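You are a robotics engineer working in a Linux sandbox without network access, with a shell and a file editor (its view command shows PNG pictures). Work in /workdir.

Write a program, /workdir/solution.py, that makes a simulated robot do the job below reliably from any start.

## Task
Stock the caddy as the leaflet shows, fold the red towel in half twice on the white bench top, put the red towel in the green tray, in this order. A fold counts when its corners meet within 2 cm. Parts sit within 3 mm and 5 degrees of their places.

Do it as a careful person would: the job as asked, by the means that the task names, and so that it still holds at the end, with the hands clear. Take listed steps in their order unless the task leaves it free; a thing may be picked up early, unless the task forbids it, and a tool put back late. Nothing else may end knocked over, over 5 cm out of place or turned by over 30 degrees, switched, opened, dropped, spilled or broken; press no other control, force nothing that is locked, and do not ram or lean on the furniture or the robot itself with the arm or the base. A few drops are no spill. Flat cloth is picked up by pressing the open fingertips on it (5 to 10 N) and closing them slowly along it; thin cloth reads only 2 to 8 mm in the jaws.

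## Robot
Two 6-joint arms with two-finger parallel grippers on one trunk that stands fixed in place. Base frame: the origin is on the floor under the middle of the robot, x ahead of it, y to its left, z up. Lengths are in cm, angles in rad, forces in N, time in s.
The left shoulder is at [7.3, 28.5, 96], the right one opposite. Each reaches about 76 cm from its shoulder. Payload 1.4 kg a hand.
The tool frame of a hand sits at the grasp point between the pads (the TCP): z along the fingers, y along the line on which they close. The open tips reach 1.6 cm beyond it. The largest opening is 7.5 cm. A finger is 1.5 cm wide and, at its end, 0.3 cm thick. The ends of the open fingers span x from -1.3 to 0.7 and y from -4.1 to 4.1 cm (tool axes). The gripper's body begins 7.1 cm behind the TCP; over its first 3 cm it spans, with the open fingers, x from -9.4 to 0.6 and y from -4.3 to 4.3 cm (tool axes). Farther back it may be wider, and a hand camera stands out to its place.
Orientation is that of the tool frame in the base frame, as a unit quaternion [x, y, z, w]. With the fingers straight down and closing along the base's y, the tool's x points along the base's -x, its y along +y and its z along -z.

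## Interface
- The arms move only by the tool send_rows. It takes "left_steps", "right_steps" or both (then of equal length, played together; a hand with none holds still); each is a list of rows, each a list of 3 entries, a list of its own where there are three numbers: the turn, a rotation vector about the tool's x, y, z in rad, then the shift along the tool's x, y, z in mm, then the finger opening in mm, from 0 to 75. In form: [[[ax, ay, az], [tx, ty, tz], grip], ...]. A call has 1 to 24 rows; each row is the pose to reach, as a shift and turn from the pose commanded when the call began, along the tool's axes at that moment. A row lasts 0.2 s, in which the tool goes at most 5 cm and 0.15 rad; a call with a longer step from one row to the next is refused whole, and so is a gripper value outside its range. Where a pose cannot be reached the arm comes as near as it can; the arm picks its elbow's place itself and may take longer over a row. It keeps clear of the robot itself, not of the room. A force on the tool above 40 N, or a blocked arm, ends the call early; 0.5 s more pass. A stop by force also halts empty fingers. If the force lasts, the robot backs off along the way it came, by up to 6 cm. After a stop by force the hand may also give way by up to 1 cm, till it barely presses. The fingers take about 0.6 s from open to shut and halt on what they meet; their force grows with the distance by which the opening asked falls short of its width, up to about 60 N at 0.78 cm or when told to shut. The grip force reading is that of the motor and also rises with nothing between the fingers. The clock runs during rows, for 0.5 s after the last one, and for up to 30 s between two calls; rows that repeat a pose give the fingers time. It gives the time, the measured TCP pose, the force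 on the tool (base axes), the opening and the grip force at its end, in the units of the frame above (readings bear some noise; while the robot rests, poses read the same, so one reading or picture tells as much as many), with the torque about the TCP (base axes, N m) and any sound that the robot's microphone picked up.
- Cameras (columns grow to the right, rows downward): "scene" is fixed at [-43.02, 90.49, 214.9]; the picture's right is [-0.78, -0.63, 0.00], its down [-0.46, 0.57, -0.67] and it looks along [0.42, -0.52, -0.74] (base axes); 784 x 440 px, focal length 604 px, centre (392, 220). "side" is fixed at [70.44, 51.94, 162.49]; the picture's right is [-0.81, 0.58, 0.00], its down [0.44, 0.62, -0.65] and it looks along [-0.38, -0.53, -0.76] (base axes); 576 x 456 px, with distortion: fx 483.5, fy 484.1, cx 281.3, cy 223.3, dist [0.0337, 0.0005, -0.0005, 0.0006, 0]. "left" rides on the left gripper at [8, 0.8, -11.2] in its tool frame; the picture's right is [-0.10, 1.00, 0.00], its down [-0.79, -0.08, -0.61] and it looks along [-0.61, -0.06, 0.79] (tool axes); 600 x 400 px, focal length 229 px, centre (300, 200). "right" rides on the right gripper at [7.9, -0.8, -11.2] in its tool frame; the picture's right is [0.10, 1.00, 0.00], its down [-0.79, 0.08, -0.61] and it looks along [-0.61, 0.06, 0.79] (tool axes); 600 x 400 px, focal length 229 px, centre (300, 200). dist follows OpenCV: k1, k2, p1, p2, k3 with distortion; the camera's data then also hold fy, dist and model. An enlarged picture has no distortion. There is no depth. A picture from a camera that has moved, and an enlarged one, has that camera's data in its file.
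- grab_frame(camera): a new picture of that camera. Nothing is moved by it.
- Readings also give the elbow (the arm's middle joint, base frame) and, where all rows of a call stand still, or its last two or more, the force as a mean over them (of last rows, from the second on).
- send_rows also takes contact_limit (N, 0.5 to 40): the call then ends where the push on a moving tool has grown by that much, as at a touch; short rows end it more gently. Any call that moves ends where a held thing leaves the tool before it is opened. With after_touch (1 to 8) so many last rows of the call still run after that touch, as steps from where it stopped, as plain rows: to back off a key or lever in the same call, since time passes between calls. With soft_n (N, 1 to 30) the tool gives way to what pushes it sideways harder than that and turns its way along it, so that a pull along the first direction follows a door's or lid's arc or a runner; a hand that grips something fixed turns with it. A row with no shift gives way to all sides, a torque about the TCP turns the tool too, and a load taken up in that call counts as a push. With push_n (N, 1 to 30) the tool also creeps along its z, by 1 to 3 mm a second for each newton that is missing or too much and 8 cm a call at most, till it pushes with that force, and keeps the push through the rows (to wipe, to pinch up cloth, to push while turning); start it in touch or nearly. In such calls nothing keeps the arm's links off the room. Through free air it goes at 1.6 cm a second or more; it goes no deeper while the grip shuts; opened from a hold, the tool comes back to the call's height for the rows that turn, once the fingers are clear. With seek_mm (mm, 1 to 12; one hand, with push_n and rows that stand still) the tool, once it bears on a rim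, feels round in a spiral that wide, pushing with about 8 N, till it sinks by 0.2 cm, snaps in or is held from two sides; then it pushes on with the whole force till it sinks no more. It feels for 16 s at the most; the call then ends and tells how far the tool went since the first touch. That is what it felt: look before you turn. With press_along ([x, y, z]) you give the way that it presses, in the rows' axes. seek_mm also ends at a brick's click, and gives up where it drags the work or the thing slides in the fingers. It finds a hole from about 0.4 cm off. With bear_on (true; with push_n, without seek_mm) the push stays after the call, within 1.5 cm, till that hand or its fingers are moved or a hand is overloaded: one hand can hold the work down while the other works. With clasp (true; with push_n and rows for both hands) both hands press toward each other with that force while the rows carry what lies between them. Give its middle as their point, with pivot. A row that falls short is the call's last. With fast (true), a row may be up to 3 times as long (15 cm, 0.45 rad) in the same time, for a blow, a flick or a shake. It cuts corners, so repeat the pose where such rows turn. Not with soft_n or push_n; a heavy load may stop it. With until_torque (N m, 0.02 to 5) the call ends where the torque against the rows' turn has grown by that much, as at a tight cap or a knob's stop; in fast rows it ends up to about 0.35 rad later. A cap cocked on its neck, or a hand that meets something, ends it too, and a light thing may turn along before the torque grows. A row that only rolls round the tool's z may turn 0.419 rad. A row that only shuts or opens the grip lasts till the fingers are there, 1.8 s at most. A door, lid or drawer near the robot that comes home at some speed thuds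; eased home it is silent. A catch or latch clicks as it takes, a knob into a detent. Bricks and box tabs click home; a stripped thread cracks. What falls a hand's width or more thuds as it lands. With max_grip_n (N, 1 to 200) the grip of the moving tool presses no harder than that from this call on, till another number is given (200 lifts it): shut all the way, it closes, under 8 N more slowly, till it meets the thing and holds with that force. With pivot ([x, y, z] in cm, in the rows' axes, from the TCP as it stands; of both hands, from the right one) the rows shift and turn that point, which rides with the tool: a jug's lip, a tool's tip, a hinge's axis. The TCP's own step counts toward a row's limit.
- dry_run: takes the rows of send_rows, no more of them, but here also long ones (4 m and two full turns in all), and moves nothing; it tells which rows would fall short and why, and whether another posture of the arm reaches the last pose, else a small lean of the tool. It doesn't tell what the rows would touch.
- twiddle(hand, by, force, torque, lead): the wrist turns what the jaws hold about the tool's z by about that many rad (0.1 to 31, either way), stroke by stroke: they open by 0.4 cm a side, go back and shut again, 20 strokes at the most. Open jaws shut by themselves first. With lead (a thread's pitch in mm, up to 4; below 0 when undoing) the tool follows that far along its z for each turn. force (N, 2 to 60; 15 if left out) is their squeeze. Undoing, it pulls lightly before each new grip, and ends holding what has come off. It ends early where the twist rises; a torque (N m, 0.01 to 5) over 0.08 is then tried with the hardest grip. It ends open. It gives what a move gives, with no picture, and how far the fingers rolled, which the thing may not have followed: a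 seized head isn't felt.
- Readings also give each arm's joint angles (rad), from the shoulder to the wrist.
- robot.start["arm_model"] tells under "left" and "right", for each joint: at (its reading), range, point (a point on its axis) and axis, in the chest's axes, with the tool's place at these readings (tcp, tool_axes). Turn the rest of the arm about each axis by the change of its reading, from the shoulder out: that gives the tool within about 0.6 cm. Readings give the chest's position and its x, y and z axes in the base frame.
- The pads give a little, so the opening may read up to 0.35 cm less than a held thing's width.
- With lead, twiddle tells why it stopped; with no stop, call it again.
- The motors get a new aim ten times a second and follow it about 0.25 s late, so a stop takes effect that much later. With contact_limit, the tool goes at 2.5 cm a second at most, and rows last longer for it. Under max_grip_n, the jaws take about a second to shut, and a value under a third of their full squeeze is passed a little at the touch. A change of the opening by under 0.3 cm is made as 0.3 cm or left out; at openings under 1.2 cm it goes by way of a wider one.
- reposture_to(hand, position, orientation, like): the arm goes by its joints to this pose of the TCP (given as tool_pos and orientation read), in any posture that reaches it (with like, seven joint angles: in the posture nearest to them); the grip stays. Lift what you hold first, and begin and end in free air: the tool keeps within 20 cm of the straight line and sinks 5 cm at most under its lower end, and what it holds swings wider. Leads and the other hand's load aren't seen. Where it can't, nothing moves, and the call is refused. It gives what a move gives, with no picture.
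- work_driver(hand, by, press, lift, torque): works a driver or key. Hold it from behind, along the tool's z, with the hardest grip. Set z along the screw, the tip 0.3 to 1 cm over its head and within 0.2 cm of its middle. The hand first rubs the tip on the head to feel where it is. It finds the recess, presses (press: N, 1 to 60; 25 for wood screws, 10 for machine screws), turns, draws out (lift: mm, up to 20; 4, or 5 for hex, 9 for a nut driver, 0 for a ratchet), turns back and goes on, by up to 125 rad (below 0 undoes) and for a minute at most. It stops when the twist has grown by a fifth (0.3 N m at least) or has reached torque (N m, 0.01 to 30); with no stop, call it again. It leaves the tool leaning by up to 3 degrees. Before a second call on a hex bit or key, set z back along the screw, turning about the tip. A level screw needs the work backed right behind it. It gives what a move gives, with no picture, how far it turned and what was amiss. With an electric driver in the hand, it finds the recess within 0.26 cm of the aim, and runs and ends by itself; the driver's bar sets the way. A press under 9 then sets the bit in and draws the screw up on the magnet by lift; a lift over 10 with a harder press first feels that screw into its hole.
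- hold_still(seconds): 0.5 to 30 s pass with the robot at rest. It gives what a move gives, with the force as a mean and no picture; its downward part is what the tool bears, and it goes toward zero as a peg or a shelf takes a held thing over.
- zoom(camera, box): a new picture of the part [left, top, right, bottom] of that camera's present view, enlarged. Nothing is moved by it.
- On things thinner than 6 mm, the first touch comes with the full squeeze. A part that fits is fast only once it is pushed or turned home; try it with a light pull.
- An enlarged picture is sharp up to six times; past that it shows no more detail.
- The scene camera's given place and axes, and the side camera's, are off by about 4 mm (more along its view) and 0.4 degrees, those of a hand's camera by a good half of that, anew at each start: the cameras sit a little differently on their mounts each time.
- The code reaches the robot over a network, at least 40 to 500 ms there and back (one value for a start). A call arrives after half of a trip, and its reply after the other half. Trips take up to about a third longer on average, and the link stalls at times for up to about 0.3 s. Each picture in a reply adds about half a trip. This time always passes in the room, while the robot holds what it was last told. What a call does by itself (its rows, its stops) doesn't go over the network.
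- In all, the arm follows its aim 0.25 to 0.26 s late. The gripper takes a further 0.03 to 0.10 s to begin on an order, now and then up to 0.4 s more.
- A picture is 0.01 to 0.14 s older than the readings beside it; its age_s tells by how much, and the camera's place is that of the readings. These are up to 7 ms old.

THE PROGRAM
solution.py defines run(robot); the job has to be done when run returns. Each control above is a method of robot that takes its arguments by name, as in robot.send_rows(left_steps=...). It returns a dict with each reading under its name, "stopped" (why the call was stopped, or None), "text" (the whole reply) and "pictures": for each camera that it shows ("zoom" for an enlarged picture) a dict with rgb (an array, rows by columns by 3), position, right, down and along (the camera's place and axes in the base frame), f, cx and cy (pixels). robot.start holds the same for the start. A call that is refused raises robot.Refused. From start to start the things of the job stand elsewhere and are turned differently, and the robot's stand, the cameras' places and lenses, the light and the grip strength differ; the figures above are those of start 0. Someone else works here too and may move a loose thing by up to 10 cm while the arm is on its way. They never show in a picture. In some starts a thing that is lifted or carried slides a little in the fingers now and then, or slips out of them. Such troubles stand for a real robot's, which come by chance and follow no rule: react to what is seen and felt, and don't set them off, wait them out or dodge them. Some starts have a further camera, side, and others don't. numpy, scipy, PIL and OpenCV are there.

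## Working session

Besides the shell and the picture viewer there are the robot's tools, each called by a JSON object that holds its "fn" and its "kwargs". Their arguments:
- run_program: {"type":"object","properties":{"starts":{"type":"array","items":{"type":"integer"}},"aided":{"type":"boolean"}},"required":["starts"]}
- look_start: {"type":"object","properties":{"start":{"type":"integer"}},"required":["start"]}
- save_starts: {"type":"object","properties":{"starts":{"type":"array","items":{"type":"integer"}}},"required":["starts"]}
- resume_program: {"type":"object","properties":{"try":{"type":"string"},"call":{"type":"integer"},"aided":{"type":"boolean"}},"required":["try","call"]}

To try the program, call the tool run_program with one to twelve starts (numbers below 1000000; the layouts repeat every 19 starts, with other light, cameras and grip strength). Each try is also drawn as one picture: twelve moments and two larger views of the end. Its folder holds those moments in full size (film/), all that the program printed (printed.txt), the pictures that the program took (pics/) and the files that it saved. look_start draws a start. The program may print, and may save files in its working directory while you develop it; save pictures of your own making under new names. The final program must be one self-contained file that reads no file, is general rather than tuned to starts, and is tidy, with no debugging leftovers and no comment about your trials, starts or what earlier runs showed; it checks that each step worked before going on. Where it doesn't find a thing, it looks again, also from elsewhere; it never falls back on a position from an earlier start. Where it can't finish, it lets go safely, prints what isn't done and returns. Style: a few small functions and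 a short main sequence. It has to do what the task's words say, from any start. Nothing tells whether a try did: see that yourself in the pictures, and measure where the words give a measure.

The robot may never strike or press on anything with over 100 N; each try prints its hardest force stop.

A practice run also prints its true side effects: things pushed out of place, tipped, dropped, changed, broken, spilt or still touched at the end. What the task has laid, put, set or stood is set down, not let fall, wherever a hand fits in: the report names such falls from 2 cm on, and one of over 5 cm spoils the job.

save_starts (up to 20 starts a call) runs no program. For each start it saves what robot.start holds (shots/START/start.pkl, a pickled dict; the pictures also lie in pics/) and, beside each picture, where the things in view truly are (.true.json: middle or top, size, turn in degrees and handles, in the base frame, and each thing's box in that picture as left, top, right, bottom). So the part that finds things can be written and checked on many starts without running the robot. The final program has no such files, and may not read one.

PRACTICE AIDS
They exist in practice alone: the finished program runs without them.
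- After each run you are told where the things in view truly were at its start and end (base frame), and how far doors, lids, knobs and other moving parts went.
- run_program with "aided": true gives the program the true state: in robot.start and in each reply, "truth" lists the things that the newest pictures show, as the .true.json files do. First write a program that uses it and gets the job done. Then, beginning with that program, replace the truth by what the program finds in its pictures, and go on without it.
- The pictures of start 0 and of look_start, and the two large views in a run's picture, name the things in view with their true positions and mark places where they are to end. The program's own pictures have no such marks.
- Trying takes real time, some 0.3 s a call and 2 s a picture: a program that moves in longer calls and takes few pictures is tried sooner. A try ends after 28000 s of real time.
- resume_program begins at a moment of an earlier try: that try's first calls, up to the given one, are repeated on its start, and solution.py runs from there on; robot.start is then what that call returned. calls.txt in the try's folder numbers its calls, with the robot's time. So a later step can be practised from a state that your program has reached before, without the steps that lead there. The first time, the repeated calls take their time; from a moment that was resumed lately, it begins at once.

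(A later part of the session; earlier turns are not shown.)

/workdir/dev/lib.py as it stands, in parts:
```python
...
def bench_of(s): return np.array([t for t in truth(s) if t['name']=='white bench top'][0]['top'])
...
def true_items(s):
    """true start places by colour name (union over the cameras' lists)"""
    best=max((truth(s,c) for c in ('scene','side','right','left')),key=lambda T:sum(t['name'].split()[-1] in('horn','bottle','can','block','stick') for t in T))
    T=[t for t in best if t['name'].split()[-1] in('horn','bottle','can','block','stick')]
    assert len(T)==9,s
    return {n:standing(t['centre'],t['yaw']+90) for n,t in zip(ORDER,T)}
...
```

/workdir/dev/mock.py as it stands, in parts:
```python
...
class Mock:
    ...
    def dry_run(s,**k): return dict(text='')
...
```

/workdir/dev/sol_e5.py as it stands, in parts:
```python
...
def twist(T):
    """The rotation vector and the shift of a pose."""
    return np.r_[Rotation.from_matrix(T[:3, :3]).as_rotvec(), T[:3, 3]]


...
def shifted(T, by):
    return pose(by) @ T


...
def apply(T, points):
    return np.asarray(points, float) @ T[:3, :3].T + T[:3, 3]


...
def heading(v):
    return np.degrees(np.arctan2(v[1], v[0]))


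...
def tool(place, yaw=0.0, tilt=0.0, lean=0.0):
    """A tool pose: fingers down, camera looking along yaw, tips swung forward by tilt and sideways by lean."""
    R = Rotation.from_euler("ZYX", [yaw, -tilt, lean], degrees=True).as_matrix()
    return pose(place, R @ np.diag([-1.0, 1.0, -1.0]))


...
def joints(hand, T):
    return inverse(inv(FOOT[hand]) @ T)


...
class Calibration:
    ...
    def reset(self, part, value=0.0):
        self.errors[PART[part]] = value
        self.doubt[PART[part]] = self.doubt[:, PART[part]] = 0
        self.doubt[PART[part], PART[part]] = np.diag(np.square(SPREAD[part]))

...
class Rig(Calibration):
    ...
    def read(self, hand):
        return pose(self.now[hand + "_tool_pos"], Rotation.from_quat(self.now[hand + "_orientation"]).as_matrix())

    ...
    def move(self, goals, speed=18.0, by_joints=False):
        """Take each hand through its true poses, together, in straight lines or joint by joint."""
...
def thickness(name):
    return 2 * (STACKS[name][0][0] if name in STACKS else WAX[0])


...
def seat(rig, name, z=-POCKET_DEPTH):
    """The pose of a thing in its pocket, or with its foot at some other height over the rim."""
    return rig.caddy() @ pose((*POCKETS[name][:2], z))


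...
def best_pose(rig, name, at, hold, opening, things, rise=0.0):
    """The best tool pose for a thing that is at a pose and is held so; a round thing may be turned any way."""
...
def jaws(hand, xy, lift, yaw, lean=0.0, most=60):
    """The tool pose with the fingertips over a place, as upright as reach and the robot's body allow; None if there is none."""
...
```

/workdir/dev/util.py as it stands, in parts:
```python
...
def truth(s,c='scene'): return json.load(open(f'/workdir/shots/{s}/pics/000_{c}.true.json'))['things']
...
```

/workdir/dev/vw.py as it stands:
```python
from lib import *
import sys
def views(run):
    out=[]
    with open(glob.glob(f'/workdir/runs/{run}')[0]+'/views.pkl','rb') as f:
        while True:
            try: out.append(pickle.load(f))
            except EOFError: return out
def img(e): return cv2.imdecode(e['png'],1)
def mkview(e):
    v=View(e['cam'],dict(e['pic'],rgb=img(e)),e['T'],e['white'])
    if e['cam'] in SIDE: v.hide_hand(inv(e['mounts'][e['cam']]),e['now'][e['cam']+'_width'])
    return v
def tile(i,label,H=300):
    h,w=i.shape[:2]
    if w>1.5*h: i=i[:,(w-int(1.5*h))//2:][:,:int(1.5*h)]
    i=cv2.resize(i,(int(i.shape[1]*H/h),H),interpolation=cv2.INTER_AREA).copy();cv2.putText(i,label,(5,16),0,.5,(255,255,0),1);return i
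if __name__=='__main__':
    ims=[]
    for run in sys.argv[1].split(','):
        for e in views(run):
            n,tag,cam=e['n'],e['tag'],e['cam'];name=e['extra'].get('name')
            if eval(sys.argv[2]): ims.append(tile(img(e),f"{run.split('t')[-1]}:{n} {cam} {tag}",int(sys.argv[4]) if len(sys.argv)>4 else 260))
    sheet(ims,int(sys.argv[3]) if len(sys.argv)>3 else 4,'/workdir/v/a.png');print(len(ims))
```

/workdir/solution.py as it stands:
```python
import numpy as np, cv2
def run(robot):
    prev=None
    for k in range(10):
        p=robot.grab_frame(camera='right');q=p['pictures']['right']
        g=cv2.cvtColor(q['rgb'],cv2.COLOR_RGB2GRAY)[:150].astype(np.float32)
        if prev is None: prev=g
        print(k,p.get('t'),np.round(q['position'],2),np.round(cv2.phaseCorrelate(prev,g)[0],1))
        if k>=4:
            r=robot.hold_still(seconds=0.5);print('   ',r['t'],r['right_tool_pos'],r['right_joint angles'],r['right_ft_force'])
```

```bash
cd /workdir/dev; cat > q5.py <<'E'
from lib import *
import time
class R(Calibration):
    pass
def scores(rig,name,things):
    others={o:a for o,a in things.items() if o!=name};out=[]
    for tilt in range(0,57,7):
        hold=tool((0,0,GRIP_HEIGHT[name]),90,tilt)
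        take,T=best_pose(rig,name,things[name],hold,thickness(name)+1.8,others,3)
        put,_=best_pose(rig,name,seat(rig,name),hold,thickness(name)+.8,others,5)
        out.append((min(take,put)+.3*max(take,put)-.01*abs(tilt-(21 if name in STACKS else 10)),tilt,take,put))
    return out
for s in range(19):
    rig=R({});B=bench_of(s);rig.reset('caddy',[*(B[:2]+[-8.5,-37.5]),0]);things=true_items(s);line=[]
    for name in POCKETS:
        sc=scores(rig,name,things);b=max(sc)
        if b[0]<.6: line.append(f'{name} {b[0]:.1f} t{b[1]} take{b[2]:.1f} put{b[3]:.1f}')
        if s==12 and name=='grey': print(np.array(sc))
        things[name]=seat(rig,name)
    print(s,'; '.join(line))
E
python3 q5.py
```

```text
0 teal 0.3 t28 take1.5 put0.0
1 teal 0.4 t0 take1.5 put0.0
2 
3 teal 0.1 t0 take0.4 put0.1
4 teal 0.4 t0 take1.5 put0.1
5 teal 0.4 t0 take1.4 put0.0
6 teal 0.4 t0 take1.5 put0.0
7 teal 0.4 t0 take1.5 put0.0
8 teal 0.2 t56 take1.4 put0.3
9 
10 teal 0.3 t28 take1.5 put0.1
11 teal 0.4 t0 take1.4 put0.1
[[-3.25  0.   -3.49  1.12]
 [-2.6   7.   -2.89  1.06]
 [-1.75 14.   -2.06  1.14]
 [-1.22 21.   -1.45  1.12]
 [-1.03 28.   -1.09  0.79]
 [-0.77 35.   -0.71  0.66]
 [-0.48 42.   -0.32  0.54]
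 [-0.49 49.    0.09 -0.12]
 [-0.57 56.    0.51 -0.26]]
12 grey -0.5 t42 take-0.3 put0.5
13 teal 0.3 t28 take1.3 put0.1
14 
15 
16 teal 0.3 t28 take1.5 put0.1
17 teal 0.2 t56 take1.5 put0.3
18 spray 0.3 t0 take0.1 put1.5; teal 0.4 t0 take1.5 put0.0
```

```bash
cd /workdir; cat dev/build.sh; cat > dev/e6d.py <<'E'

import re
def tp(xy,lift,yaw,tilt,lean=0):
    T=tool((0,0,0),yaw,tilt,lean);return shifted(T,np.r_[xy,BENCH+lift]-apply(T,(0,0,1.6)))
def dry(rig,L):
    rows={h+'_steps':[[s[:3].tolist(),(10*s[3:]).tolist(),45.] for s in [twist(inv(rig.read(h))@l[h]) for l in L]] for h in SIDE}
    try: return rig.robot.dry_run(**rows)['text']
    except Exception as e: return 'REF '+str(e)
def run(robot):
    rig=Rig(robot)
    rig.move({h:[tool((36,24*SIDE[h],100),-60*SIDE[h],20)] for h in SIDE},22,by_joints=True)
    def short(t): return ' ;; '.join(m[:110] for m in re.findall(r'(?:left|right) hand would fall short[^\n]*',t)) or t[-40:]
    first=True
    for x in (36,48):
      for tilt in (10,20,30,40,50):
        ds=[36]+list(range(26,5,-1))
        t=dry(rig,[{h:tp((x,SIDE[h]*d/2),12,-90*SIDE[h],tilt) for h in SIDE} for d in ds])
        if first: print(t[:900]);first=False
        m=re.search(r'row (\d+): the arm would meet the other',t);print('face',x,tilt,m and ds[int(m[1])-1],'' if m else short(t))
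    rig.move({h:[tool((36,20*SIDE[h],100),0,20)] for h in SIDE},22,by_joints=True)
    for xf,y in ((25,0),(25,8),(33,-4),(33,6),(38,11)):
      for far in SIDE:
       for z,nt in ((1,0),(23,10),(1,20)):
        near=[h for h in SIDE if h!=far][0];F=jaws(far,(xf+26.5,y),z,0)
        if F is None: print('behind',xf,y,far,z,'no reach');continue
        ds=[20]+list(range(16,-5,-1))
        t=dry(rig,[{far:F,near:tp((xf+2.5,y+SIDE[near]*d),z,0,nt)} for d in ds])
        m=re.search(r'row (\d+): ([^;]*)',t);print('behind',xf,y,far,'z',z,'nt',nt,'ft',round(np.degrees(np.arcsin(F[0,2]))),m and (ds[int(m[1])-1],m[2][:40]))
E
dev/build.sh dev/e6d.py; python3 -c "import ast;ast.parse(open('/workdir/solution.py').read())"
```

```text
#!/bin/bash
# build.sh [extra dev files...]
cd /workdir; cat src/[a-y]_*.py "$@" > solution.py; python3 -m py_compile solution.py && wc -l solution.py
1106 solution.py
```

{"fn": "run_program", "kwargs": {"starts": [3], "aided": true}}

```text
start 3: the program ran to its end; ended at 8 s after 39 calls; force stops 0; side effects: none; picture: runs/009_start3/film.png
truly, at the start (base frame, cm): signal horn middle [55.0, -50.5, 80.2], turned 82.0 degrees; sun lotion bottle middle [29.5, -40.5, 80.0], turned -66.0 degrees; sting spray can middle [45.0, -17.4, 79.4], turned 161.0 degrees; lesson wax block middle [36.3, -56.0, 76.7], turned -13.0 degrees; lesson wax block middle [47.0, -56.2, 76.7], turned 26.0 degrees; face zinc stick middle [32.8, -22.7, 77.5], turned 66.0 degrees; face zinc stick middle [37.0, -50.9, 77.5], turned 178.0 degrees; face zinc stick middle [39.1, -26.4, 77.5], turned -71.0 degrees; face zinc stick middle [38.3, -15.5, 77.5], turned -157.0 degrees; red towel middle [41.6, 6.2, 75.9], its own corners [[29.4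, 6.6, 74.3], [43.1, 11.7, 74.4], [54.7, 11.3, 77.2], [39.2, -10.8, 74.3]], 35% lying open; white bench top top [61.6, 2.0, 74.0], turned -90.0 degrees; green tray top [44.6, 38.0, 74.4], turned -90.0 degrees
truly, at the end (base frame, cm): signal horn middle [55.0, -50.5, 80.2], turned 82.0 degrees; sun lotion bottle middle [29.5, -40.5, 80.0], turned -66.0 degrees; sting spray can middle [45.0, -17.4, 79.4], turned 161.0 degrees; lesson wax block middle [36.3, -56.0, 76.7], turned -13.0 degrees; lesson wax block middle [47.0, -56.2, 76.7], turned 26.0 degrees; face zinc stick middle [32.8, -22.7, 77.5], turned 66.0 degrees; face zinc stick middle [37.0, -50.9, 77.5], turned 178.0 degrees; face zinc stick middle [39.1, -26.4, 77.5], turned -71.0 degrees; face zinc stick middle [38.3, -15.5, 77.5], turned -157.0 degrees; red towel middle [41.6, 6.2, 75.9], its own corners [[29.4, 6.6, 74.3], [43.1, 11.7, 74.4], [54.7, 11.3, 77.2], [39.2, -10.8, 74.3]], 35% lying open; white bench top top [61.6, 2.0, 74.0], turned -90.0 degrees; green tray top [44.6, 38.0, 74.4], turned -90.0 degrees; green tray middle [44.6, 38.0, 76.0], turned -90.0 degrees; lesson caddy middle [53.1, -35.5, 75.5], turned -90.0 degrees
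every row is in reach
face 36 10 None every row is in reach
face 36 20 None every row is in reach
face 36 30 None every row is in reach
face 36 40 None every row is in reach
face 36 50 None every row is in reach
face 48 10 16 
face 48 20 None every row is in reach
face 48 30 None every row is in reach
face 48 40 None every row is in reach
face 48 50 None every row is in reach
behind 25 0 left z 1 nt 0 ft 14 (-2, 'the arm would meet the other arm')
behind 25 0 left z 23 nt 10 ft 34 (2, 'the arm would meet the other arm')
behind 25 0 left z 1 nt 20 ft 14 (20, "the arm would meet the robot's body")
behind 25 0 right z 1 nt 0 ft 14 (-3, 'the arm would meet the other arm')
behind 25 0 right z 23 nt 10 ft 34 (2, 'the arm would meet the other arm')
behind 25 0 right z 1 nt 20 ft 14 (20, "the arm would meet the robot's body")
behind 25 8 left z 1 nt 0 ft 4 (2, 'the arm would meet the other arm')
behind 25 8 left z 23 nt 10 ft 22 (3, 'the arm would meet the other arm')
behind 25 8 left z 1 nt 20 ft 4 (20, "the arm would meet the robot's body")
behind 25 8 right z 1 nt 0 ft 30 (-4, 'the arm would meet the other arm')
behind 25 8 right z 23 nt 10 ft 48 (7, 'the arm would meet the other arm')
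behind 25 8 right z 1 nt 20 ft 30 (20, "the arm would meet the robot's body")
behind 33 -4 left z 1 nt 0 ft 38 (7, 'the arm would meet the other arm')
behind 33 -4 left z 23 nt 10 ft 54 (8, 'the arm would meet the other arm')
behind 33 -4 left z 1 nt 20 ft 38 (-2, 'the arm would meet the other arm')
behind 33 -4 right z 1 nt 0 ft 26 (0, 'the arm would meet the other arm')
behind 33 -4 right z 23 nt 10 ft 42 (7, 'the arm would meet the other arm')
behind 33 -4 right z 1 nt 20 ft 26 (-1, 'the arm would meet the other arm')
behind 33 6 left z 1 nt 0 ft 24 (0, 'the arm would meet the other arm')
behind 33 6 left z 23 nt 10 ft 40 (6, 'the arm would meet the other arm')
behind 33 6 left z 1 nt 20 ft 24 (-1, 'the arm would meet the other arm')
behind 33 6 right z 1 nt 0 ft 42 (8, 'the arm would meet the other arm')
behind 33 6 right z 23 nt 10 ft 56 (7, 'the arm would meet the other arm')
behind 33 6 right z 1 nt 20 ft 42 (1, 'the arm would meet the other arm')
behind 38 11 left z 1 nt 0 ft 30 (6, 'the arm would meet the other arm')
behind 38 11 left z 23 nt 10 ft 44 (11, 'joint 4 at its end (1 is at the shoulder')
behind 38 11 left z 1 nt 20 ft 30 (1, 'the arm would meet the other arm')
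behind 38 11 right 1 no reach
behind 38 11 right 23 no reach
behind 38 11 right 1 no reach
```

```bash
cd /workdir; cat > dev/e6d.py <<'E'

import re
def tp(xy,lift,yaw,tilt,lean=0):
    T=tool((0,0,0),yaw,tilt,lean);return shifted(T,np.r_[xy,BENCH+lift]-apply(T,(0,0,1.6)))
def dry(rig,h,L):
    rows={h+'_steps':[[s[:3].tolist(),(10*s[3:]).tolist(),45.] for s in [twist(inv(rig.read(h))@l) for l in L]]}
    try: t=rig.robot.dry_run(**rows)['text']
    except Exception as e: return 'REF '+str(e)
    m=re.search(r'row (\d+): ([^;]*)',t);return m and (int(m[1])-1,m[2][:34])
def go(rig,G):
    rig.move({h:[T] for h,T in G.items()},22,by_joints=True);rig.move({h:[T] for h,T in G.items()})
def run(robot):
    rig=Rig(robot);rig.opening={h:4.5 for h in SIDE};out=[]
    for x in (36,48):
      for tilt in (10,20,30,40,50):
        go(rig,{'right':tp((x,-6),15,90,tilt),'left':tp((x,30),15,-90,tilt)})
        ds=list(range(26,4,-1));m=dry(rig,'left',[tp((x,d-6),15,-90,tilt) for d in ds])
        print('face',x,tilt,m and (ds[m[0]],m[1]))
    go(rig,{h:tp((36,28*SIDE[h]),24,0,20) for h in SIDE})
    for xf,y in ((25,0),(25,8),(33,-4),(33,6),(38,11)):
      for far in SIDE:
       near=[h for h in SIDE if h!=far][0];res=[]
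       for z in (23,3):
        F=jaws(far,(xf+26.5,y),z,0)
        if F is None: continue
        go(rig,{near:tp((xf+4,y+SIDE[near]*24),20,0,0)});go(rig,{far:F})
        for ny,nt in ((0,0),(0,-12),(-20,0),(20,0)):
            ds=list(range(18,-5,-1));m=dry(rig,near,[tp((xf+2.5,y+SIDE[near]*d),z,ny*SIDE[far],nt) for d in ds])
            res.append(f"{z}/{ny}/{nt}:{m and (str(ds[m[0]])+m[1][-4:])}")
        go(rig,{far:tp((40,SIDE[far]*28),24,0,20)})
       print('behind',xf,y,far,*res)
E
dev/build.sh dev/e6d.py
```

```text
1109 solution.py
```

{"fn": "run_program", "kwargs": {"starts": [2], "aided": true}}

```text
start 2: the program ran to its end; ended at 249 s after 212 calls; force stops 0; side effects: none; picture: runs/010_start2/film.png
truly, at the start (base frame, cm): signal horn middle [48.0, -41.0, 80.2], turned -2.0 degrees; sun lotion bottle middle [49.1, -34.8, 80.0], turned -102.0 degrees; sting spray can middle [47.1, -13.6, 79.4], turned 85.0 degrees; lesson wax block middle [39.2, -48.1, 76.7], turned -73.0 degrees; lesson wax block middle [39.2, -31.9, 76.7], turned -6.0 degrees; face zinc stick middle [62.1, -49.0, 77.5], turned -98.0 degrees; face zinc stick middle [55.6, -39.8, 77.5], turned -78.0 degrees; face zinc stick middle [45.9, -5.2, 77.5], turned 143.0 degrees; face zinc stick middle [49.4, -23.3, 77.5], turned 12.0 degrees; red towel middle [55.2, 14.5, 75.9], its own corners [[46.8, 23.9, 74.3], [59.9, 18.4, 74.3], [68.4, 6.9, 76.8], [41.1, 3.7, 74.3]], 37% lying open; white bench top top [71.6, 12.0, 74.0], turned -90.0 degrees; green tray top [54.6, 48.0, 74.4], turned -90.0 degrees
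truly, at the end (base frame, cm): signal horn middle [48.0, -41.0, 80.2], turned -2.0 degrees; sun lotion bottle middle [49.1, -34.8, 80.0], turned -102.0 degrees; sting spray can middle [47.1, -13.6, 79.4], turned 85.0 degrees; lesson wax block middle [39.2, -48.1, 76.7], turned -73.0 degrees; lesson wax block middle [39.2, -31.9, 76.7], turned -6.0 degrees; face zinc stick middle [62.1, -49.0, 77.5], turned -98.0 degrees; face zinc stick middle [55.6, -39.8, 77.5], turned -78.0 degrees; face zinc stick middle [45.9, -5.2, 77.5], turned 143.0 degrees; face zinc stick middle [49.4, -23.3, 77.5], turned 12.0 degrees; red towel middle [55.2, 14.5, 75.9], its own corners [[46.8, 23.9, 74.3], [59.9, 18.4, 74.3], [68.4, 6.9, 76.8], [41.1, 3.7, 74.3]], 37% lying open; white bench top top [71.6, 12.0, 74.0], turned -90.0 degrees; green tray top [54.6, 48.0, 74.4], turned -90.0 degrees; lesson caddy middle [63.1, -25.5, 75.5], turned -90.0 degrees; green tray middle [54.6, 48.0, 76.0], turned -90.0 degrees
face 36 10 (17, 'the arm would meet the other arm')
face 36 20 (10, 'the arm would meet the other arm')
face 36 30 None
face 36 40 None
face 36 50 None
face 48 10 (16, 'the arm would meet the other arm')
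face 48 20 (9, 'the arm would meet the other arm')
face 48 30 None
face 48 40 None
face 48 50 None
behind 25 0 left 23/0/0:7 arm 23/0/-12:9 arm 23/-20/0:5 arm 23/20/0:8 arm 3/0/0:-3 arm 3/0/-12:-2 arm 3/-20/0:-4 arm 3/20/0:-1 arm
behind 25 0 right 23/0/0:7 arm 23/0/-12:9e sh 23/-20/0:5 arm 23/20/0:8 arm 3/0/0:-3 arm 3/0/-12:-2 arm 3/-20/0:-4 arm 3/20/0:-1 arm
behind 25 8 left 23/0/0:4 arm 23/0/-12:14e sh 23/-20/0:3 arm 23/20/0:6 arm 3/0/0:1 arm 3/0/-12:7 arm 3/-20/0:0 arm 3/20/0:3 arm
behind 25 8 right 23/0/0:9 arm 23/0/-12:11 arm 23/-20/0:7 arm 23/20/0:10 arm 3/0/0:4 arm 3/0/-12:8 arm 3/-20/0:1 arm 3/20/0:4 arm
behind 33 -4 left 23/0/0:9 arm 23/0/-12:18e sh 23/-20/0:8 arm 23/20/0:11 arm 3/0/0:8 arm 3/0/-12:8 arm 3/-20/0:6 arm 3/20/0:9 arm
behind 33 -4 right 23/0/0:9 arm 23/0/-12:18e sh 23/-20/0:8 arm 23/20/0:11 arm 3/0/0:3 arm 3/0/-12:7 arm 3/-20/0:1 arm 3/20/0:4 arm
behind 33 6 left 23/0/0:10e sh 23/0/-12:18e sh 23/-20/0:8e sh 23/20/0:11e sh 3/0/0:1 arm 3/0/-12:6 arm 3/-20/0:-1 arm 3/20/0:2 arm
behind 33 6 right 23/0/0:10 arm 23/0/-12:18e sh 23/-20/0:8 arm 23/20/0:11 arm 3/0/0:8 arm 3/0/-12:10 arm 3/-20/0:6 arm 3/20/0:9 arm
behind 38 11 left 23/0/0:18e sh 23/0/-12:18e sh 23/-20/0:18e sh 23/20/0:18e sh 3/0/0:7 arm 3/0/-12:10e sh 3/-20/0:5 arm 3/20/0:8 arm
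behind 38 11 right
```

```bash
cd /workdir/dev; python3 vw.py 007_start15,007_start5,007_start9,007_start7,007_start0,007_start6 "(tag in('flat1',) and cam=='left') or (tag in ('over left','over right')) or (tag=='hang1' and cam=='side')" 7 200
```

```text
26
```

View /workdir/v/a.png

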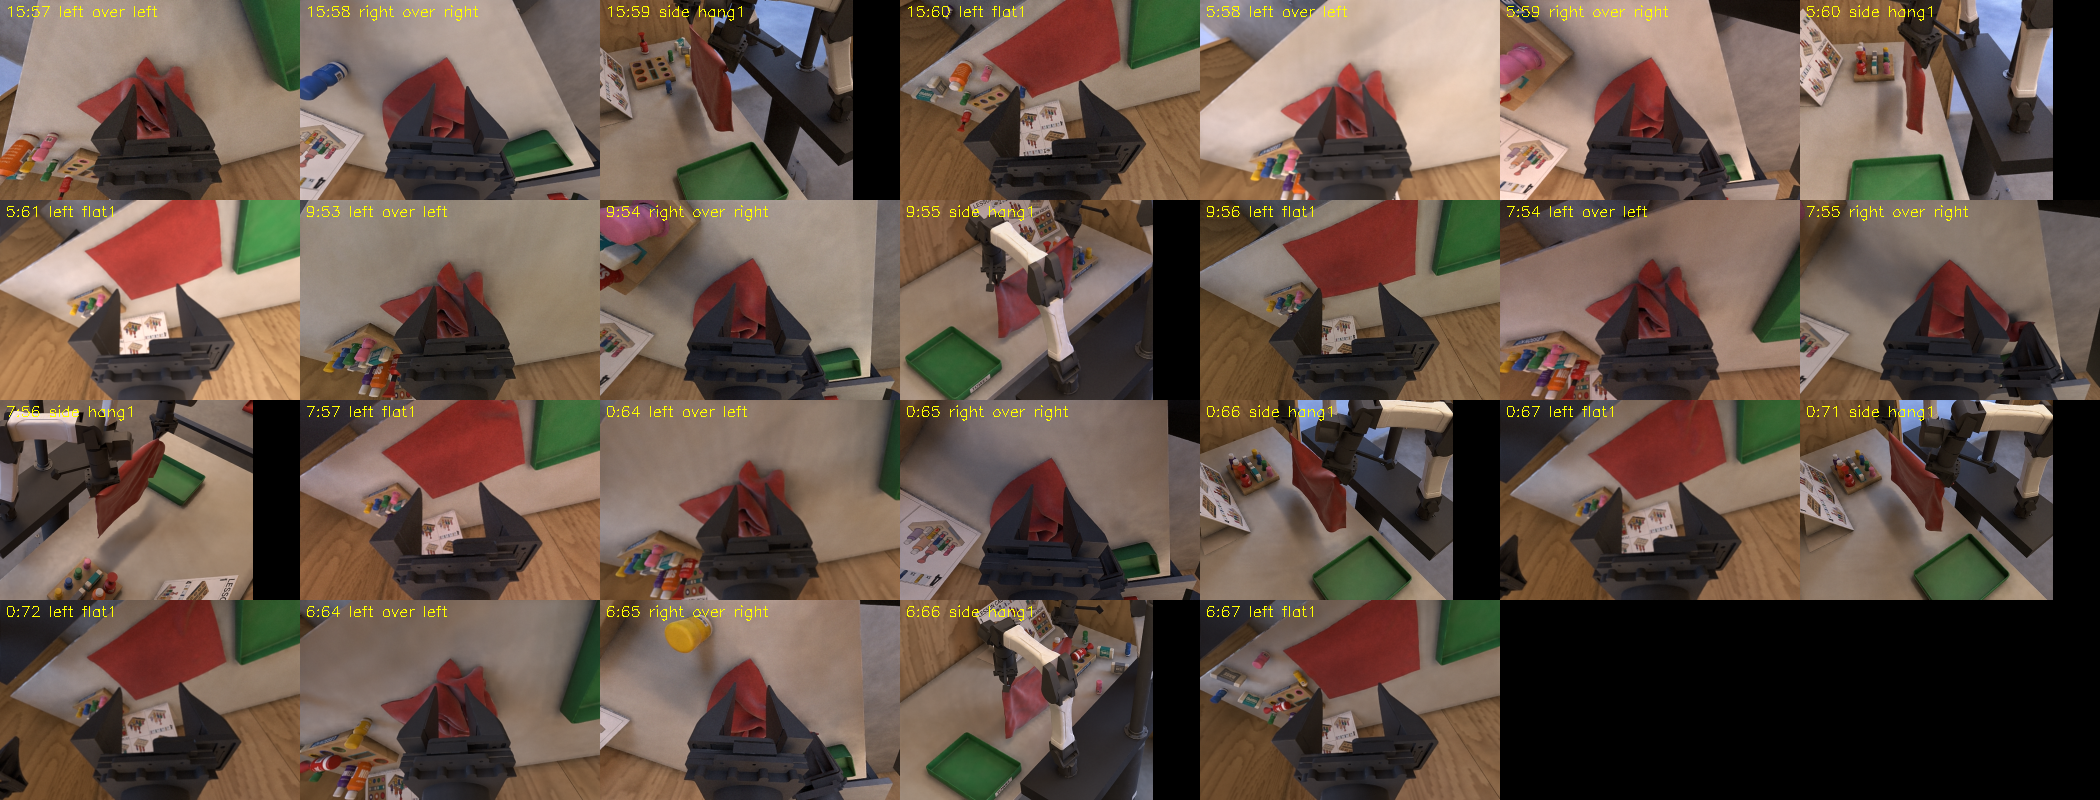

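```bash
cd /workdir/runs; for s in 18 8; do echo "== $s"; grep " start w\| over left w\| pinched left w\| over right w\| pinched right w\| hang1 w" 007_start$s/log.txt | head -6| sed 's/^\[[^]]*\] //' | cut -c1-170; done; cd ../dev; cat > q6.py <<'E'
from vw import *
for r in ('007_start18','007_start8'):
  for e in views(r):
    if e['tag'] in('over left','over right','hang1'):
        print(r,e['n'],e['tag'],*[(h,e['at'][h][:3,3].round(0),joints(h,e['at'][h]).round(1)) for h in SIDE])
for s in range(19):
    t=[t for t in truth(s) if t['name']=='red towel'][0];C=np.array(t['own_corners']);B=bench_of(s)
    print(s,B[:2],(C[:,:2]-[0,B[1]]).round(0).tolist(),round(heading(C[0]-C[3])))
E
python3 q6.py
```

```text
== 18
start w 7.5 7.45 22.4 8.9 74.3 | 36.9 13.8 74.3 | 48.7 10.3 76.9 | 27.4 -5.4 74.3 0.34 79.9 tips
over left w 3.6 7.45 22.4 8.9 74.3 | 36.9 13.8 74.3 | 48.7 10.3 76.9 | 27.4 -5.4 74.3 0.34 79.9 tips
pinched left w 0.3 7.45 24.2 9.2 76.2 | 36.9 13.6 74.4 | 48.7 10.2 76.8 | 27.6 -7.1 74.3 0.35 79.9 tips [23.5  9.4 76.4]
over right w 0.25 3.95 21.8 15.0 77.0 | 35.5 20.1 74.3 | 47.1 7.0 76.8 | 26.9 6.6 74.3 0.28 80.5 tips [21.  15.3 77. ]
pinched right w 0.25 0.0 21.7 15.0 77.0 | 35.5 20.1 74.3 | 47.1 7.0 76.8 | 26.9 6.6 74.3 0.28 80.5 tips [21.  15.4 77. ] [28.4  6.9 84.7]
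hang1 w 0.23 0.0 35.2 24.8 105.2 | 41.4 24.8 80.4 | 43.9 15.4 87.7 | 36.0 16.7 99.3 0.12 112.3 tips [ 34.9  25.  105. ] [ 35.1 -13.2 105.1]
== 8
start w 7.5 7.46 37.2 -3.6 74.3 | 51.5 0.4 74.3 | 63.7 -2.0 76.3 | 43.8 -19.7 74.3 0.34 79.6 tips
over left w 3.59 7.46 37.2 -3.6 74.3 | 51.5 0.4 74.3 | 63.7 -2.0 76.3 | 43.8 -19.7 74.3 0.34 79.6 tips
pinched left w 0.38 7.46 37.2 -3.4 75.6 | 51.5 0.5 74.4 | 63.6 -2.2 76.7 | 42.8 -18.2 74.3 0.32 80.2 tips [38.4 -3.5 75.5]
over right w 0.36 3.95 35.3 0.3 77.3 | 49.1 4.6 74.7 | 61.7 -5.7 76.6 | 35.2 -6.5 74.3 0.32 81.7 tips [36.7  0.7 77.2]
pinched right w 0.36 0.0 35.3 0.3 77.3 | 49.1 4.6 74.7 | 61.7 -5.7 76.6 | 35.2 -6.5 74.3 0.32 81.7 tips [36.7  0.7 77.2] [36.7 -6.6 84.2]
hang1 w 0.36 0.0 34.6 3.8 84.3 | 48.3 4.7 74.4 | 58.4 -8.1 76.8 | 37.7 2.2 74.3 0.27 88.8 tips [35.9  3.7 84.3] [35.7 -7.1 90.2]
007_start18 54 over left ('left', array([24.,  9., 82.]), array([-0.8,  0.3,  2.2,  0.6,  1.6, -0.8])) ('right', array([ 24., -40., 102.]), array([-0.5, -0.3,  1.9,  1.3,  1.6, -0.1]))
007_start18 55 over right ('left', array([21., 16., 78.]), array([-0.4,  0.3,  2.4,  0.5,  1.2, -0.5])) ('right', array([28.,  7., 83.]), array([1. , 0.8, 1.3, 1. , 1.5, 0.7]))
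007_start18 56 hang1 ('left', array([ 35.,  25., 107.]), array([-0.2,  0. ,  1.4,  1.4,  1.4,  0.6])) ('right', array([ 35., -13., 107.]), array([ 0.5,  0.2,  1.2,  1.5,  1.6, -0.3]))
007_start8 70 over left ('left', array([38., -4., 82.]), array([-0.8,  1. ,  1. ,  1.1,  1.6, -0.7])) ('right', array([ 24., -40., 102.]), array([-0.5, -0.3,  1.9,  1.3,  1.6, -0.1]))
007_start8 71 over right ('left', array([36.,  1., 79.]), array([-0.6,  0.6,  1.9,  0.3,  1.4, -1. ])) ('right', array([37., -6., 82.]), array([0.6, 0.7, 1.6, 0.8, 1.5, 0.5]))
007_start8 72 hang1 ('left', array([36.,  4., 86.]), array([-0.6,  0.5,  1.8,  0.7,  1.4, -0.6])) ('right', array([35., -7., 92.]), array([0.6, 0.5, 1.5, 1.1, 1.6, 0.2]))
007_start8 77 hang1 ('left', array([38., 10., 86.]), array([-0.5,  0.5,  1.6,  0.9,  1.6, -0.6])) ('right', array([46.,  2., 86.]), array([ 0.6,  0.8,  1.2,  0.8,  1.8, -0.5]))
0 [56.6 -3. ] [[34.0, 6.0], [49.0, 5.0], [60.0, -3.0], [35.0, -13.0]] 92
1 [56.6 12. ] [[30.0, 3.0], [44.0, 8.0], [56.0, 6.0], [39.0, -15.0]] 116
2 [71.6 12. ] [[47.0, 12.0], [60.0, 6.0], [68.0, -5.0], [41.0, -8.0]] 74
3 [61.6  2. ] [[29.0, 5.0], [43.0, 10.0], [55.0, 9.0], [39.0, -13.0]] 119
4 [61.6  2. ] [[34.0, 5.0], [48.0, 6.0], [60.0, 0.0], [37.0, -14.0]] 99
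5 [61.6  7. ] [[33.0, -1.0], [47.0, -1.0], [58.0, -7.0], [34.0, -20.0]] 94
6 [56.6  7. ] [[31.0, 6.0], [45.0, 7.0], [57.0, 3.0], [34.0, -12.0]] 101
7 [56.6  7. ] [[25.0, 3.0], [40.0, 6.0], [52.0, 4.0], [33.0, -15.0]] 112
8 [61.6  2. ] [[38.0, -5.0], [52.0, -1.0], [64.0, -4.0], [45.0, -21.0]] 112
9 [66.6  7. ] [[45.0, 0.0], [60.0, -1.0], [71.0, -8.0], [46.0, -18.0]] 92
10 [61.6  2. ] [[32.0, 6.0], [46.0, 10.0], [58.0, 7.0], [39.0, -12.0]] 110
11 [61.6  2. ] [[33.0, 7.0], [48.0, 8.0], [60.0, 4.0], [37.0, -11.0]] 102
12 [66.6  7. ] [[38.0, 13.0], [51.0, 7.0], [59.0, -4.0], [32.0, -7.0]] 74
13 [56.6  7. ] [[36.0, 11.0], [48.0, 5.0], [56.0, -7.0], [29.0, -9.0]] 71
14 [66.6  7. ] [[39.0, 10.0], [54.0, 8.0], [64.0, 1.0], [39.0, -8.0]] 88
15 [66.6 -3. ] [[44.0, 12.0], [58.0, 8.0], [67.0, -2.0], [40.0, -6.0]] 79
16 [56.6  7. ] [[24.0, 4.0], [38.0, 8.0], [51.0, 5.0], [31.0, -14.0]] 110
17 [61.6  2. ] [[33.0, 3.0], [47.0, 2.0], [58.0, -5.0], [33.0, -14.0]] 92
18 [51.6  7. ] [[22.0, 2.0], [37.0, 7.0], [48.0, 3.0], [27.0, -12.0]] 109
```

```bash
cd /workdir; ls; ls src dev runs; wc -l src/*.py; cat dev/build.sh; cat src/a_geometry.py
```

```text
__pycache__
dev
pics
runs
shots
solution.py
src
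start0
v
dev:
build.sh
cal.pkl
cols.py
e1.py
e2.py
e3.py
e4.py
e5.py
e6d.py
fit0.py
fit1.py
fr.py
hand.py
kin0.py
lib.py
mock.py
prof.py
prof2.py
prof3.py
prof4.py
q1.py
q2.py
q3.py
q4.py
q5.py
q6.py
show.py
sol_e5.py
t1.py
t2.py
t3.py
t4.py
t5.py
t6.py
t7.py
t8.py
tab.py
util.py
vw.py
wall.py
wr.py
x0.py
xlog.py

runs:
002_start4
003_start0
003_start18
003_start7
004_start13
004_start14
005_start0
005_start12
005_start13
005_start14
005_start18
005_start2
005_start3
005_start4
005_start7
005_start9
006_start0
006_start1
006_start11
006_start12
006_start13
006_start14
006_start15
006_start18
006_start2
006_start4
006_start7
006_start9
007_start0
007_start12
007_start14
007_start15
007_start18
007_start2
007_start3
007_start5
007_start6
007_start7
007_start8
007_start9
008_start15
009_start3
010_start2

src:
a_geometry.py
b_vision.py
c_rig.py
d_items.py
e_survey.py
f_plan.py
g_stock.py
i_cloth.py
  154 src/a_geometry.py
  214 src/b_vision.py
  150 src/c_rig.py
  178 src/d_items.py
  108 src/e_survey.py
   54 src/f_plan.py
  167 src/g_stock.py
   53 src/i_cloth.py
 1078 total
#!/bin/bash
# build.sh [extra dev files...]
cd /workdir; cat src/[a-y]_*.py "$@" > solution.py; python3 -m py_compile solution.py && wc -l solution.py
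"""Stock the caddy as the leaflet shows, fold the red towel twice and lay it in the green tray.

Lengths are in cm, in the base frame. A pose is a 4x4 matrix.
"""
import cv2
import numpy as np
from numpy.linalg import inv, norm
from scipy import ndimage
from scipy.spatial.transform import Rotation

BENCH = 74.0
UP = np.array([0.0, 0.0, 1.0])
SIDE = {"left": 1, "right": -1}


class Failed(Exception):
    """A step could not be done."""


# ---------------------------------------------------------------- geometry

def pose(place=(0, 0, 0), turn=(0, 0, 0)):
    """A pose from a place and a rotation vector or matrix."""
    T = np.eye(4)
    T[:3, 3] = place
    T[:3, :3] = turn if np.ndim(turn) == 2 else cv2.Rodrigues(np.array(turn, float))[0]
    return T


def twist(T):
    """The rotation vector and the shift of a pose."""
    return np.r_[Rotation.from_matrix(T[:3, :3]).as_rotvec(), T[:3, 3]]


def nudged(T, step):
    return T @ pose(step[3:], step[:3])


def shifted(T, by):
    return pose(by) @ T


def turned(T, turn, pivot):
    """The pose turned about a point by a rotation vector in base axes."""
    return pose(pivot, turn) @ shifted(T, np.negative(pivot))


def raised(T, z):
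    return shifted(T, UP * (z - T[2, 3]))


def angle_between(A, B):
    return np.degrees(norm(twist(inv(A) @ B)[:3]))


def apply(T, points):
    return np.asarray(points, float) @ T[:3, :3].T + T[:3, 3]


def unit(v):
    return v / (norm(v, axis=-1, keepdims=True) + 1e-9)


def heading(v):
    return np.degrees(np.arctan2(v[1], v[0]))


def ray(angle):
    return np.stack([np.cos(np.radians(angle)), np.sin(np.radians(angle))], -1)


def standing(xy, yaw=0.0, z=BENCH):
    return pose([xy[0], xy[1], z], UP * np.radians(yaw))


def tool(place, yaw=0.0, tilt=0.0, lean=0.0):
    """A tool pose: fingers down, camera looking along yaw, tips swung forward by tilt and sideways by lean."""
    R = Rotation.from_euler("ZYX", [yaw, -tilt, lean], degrees=True).as_matrix()
    return pose(place, R @ np.diag([-1.0, 1.0, -1.0]))


def grid(*axes):
    return np.stack(np.meshgrid(*axes, indexing="ij"), -1)


# ---------------------------------------------------------------- arm model

SHOULDER, UPPER, FORE, WRIST, TCP = 2.0, 26.4, (24.5, 6.0), 7.4, (4.4, 0.0, 16.63)
JOINT_LOW = np.array([-2.5, -1.45, 0.5, -1.48, 0.15, -1.97])
JOINT_HIGH = np.array([2.5, 2.0, 2.8, 1.48, 3.0, 1.97])
FOOT = {hand: pose((6, 30 * side, 96)) for hand, side in SIDE.items()}


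def forward(q):
    """The tool's pose from the arm's foot, for joints swing, shoulder, elbow, pitch, side and roll."""
    T = pose(turn=(0, 0, q[0])) @ pose((SHOULDER, 0, 0), (0, q[1], 0))
    T = T @ pose((0, 0, UPPER), (0, q[2] - np.pi / 2, 0)) @ pose((FORE[0], 0, FORE[1]), (0, q[3], 0))
    T = T @ pose((WRIST, 0, 0), (0, 0, q[4] - np.pi / 2)) @ pose(turn=(0, np.pi / 2, 0))
    return T @ pose(turn=(0, 0, q[5])) @ pose(TCP)


def inverse(T):
    """The joints for a tool pose from the arm's foot; beyond its reach the elbow is straight."""
    x, z = T[:3, 0], T[:3, 2]
    wrist = apply(T, np.negative(TCP))
    swing = np.arctan2(wrist[1], wrist[0])
    out = np.array([np.cos(swing), np.sin(swing), 0])
    pitch = np.arctan2(-z[2], z @ out)
    side = np.arcsin(np.clip(z[1] * out[0] - z[0] * out[1], -1, 1))
    far = np.hypot(*wrist[:2]) - SHOULDER - WRIST * np.cos(pitch)
    high = wrist[2] + WRIST * np.sin(pitch)
    fore = np.hypot(*FORE)
    bend = np.arccos(np.clip((far ** 2 + high ** 2 - UPPER ** 2 - fore ** 2) / (2 * UPPER * fore), -1, 1))
    shoulder = np.arctan2(far, high) - np.arctan2(fore * np.sin(bend), UPPER + fore * np.cos(bend))
    elbow = bend + np.arctan2(FORE[1], FORE[0])
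    under = -np.sin(pitch) * out - np.cos(pitch) * UP
    roll = np.arctan2(np.linalg.det([x, z, under]), x @ under)
    return np.array([swing, shoulder, elbow, pitch - shoulder - elbow + np.pi / 2, np.pi / 2 + side, roll])


def joints(hand, T):
    return inverse(inv(FOOT[hand]) @ T)


def reachable(hand, T, slack=0.0):
    q = joints(hand, T)
    return bool((q > JOINT_LOW - slack).all() and (q < JOINT_HIGH + slack).all())


def within_reach(hand, T, most=70, pivot=None, slacks=(0.0, 0.08)):
    """The pose with the fingers swung away from the arm's foot, or toward it, just far enough to reach it."""
    axis = np.cross(unit((T[:3, 3] - FOOT[hand][:3, 3]) * [1, 1, 0]), UP)
    for slack in slacks:
        for angle in np.radians(sorted(np.arange(-(most // 3) * 1.5, most + 1, 1.5), key=abs)):
            swung = turned(T, angle * axis, T[:3, 3] if pivot is None else pivot)
            if reachable(hand, swung, slack):
                return swung
    raise Failed(f"{T[:3, 3].round()} is out of the {hand} hand's reach")


def finger_points(opening, side):
    z = np.arange(1.6, -6.3, -0.65)
    front = np.interp(-z, [-1.6, 3.1, 4.9], [-0.7, -4.6, -9.2])
    thick = np.interp(-z, [-1.6, 6.2], [0.35, 2.9])
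    return np.array([(x, side * (opening / 2 + t), at) for at, f, full in zip(z, front, thick)
                     for x in np.linspace(f, 0.6, int(2.6 - f / 1.2)) for t in (0, full)])


def hand_points(hand, opening):
    """Points over the fingers, the palm and the camera, in the tool's frame."""
    palm = grid(np.linspace(-9.4, 0.6, 9), np.linspace(-4.3, 4.3, 9), [-6.2, -9.5]).reshape(-1, 3)
    camera = grid([6.3, 8, 9.7], np.array([-1.4, 0, 1.4]) + 0.8 * SIDE[hand], [-9.5, -11.2, -12.9]).reshape(-1, 3)
    stalk = grid(np.arange(1, 7), [0], [-11.5]).reshape(-1, 3)
    return np.concatenate([finger_points(opening, -1), finger_points(opening, 1), palm, camera, stalk])
```

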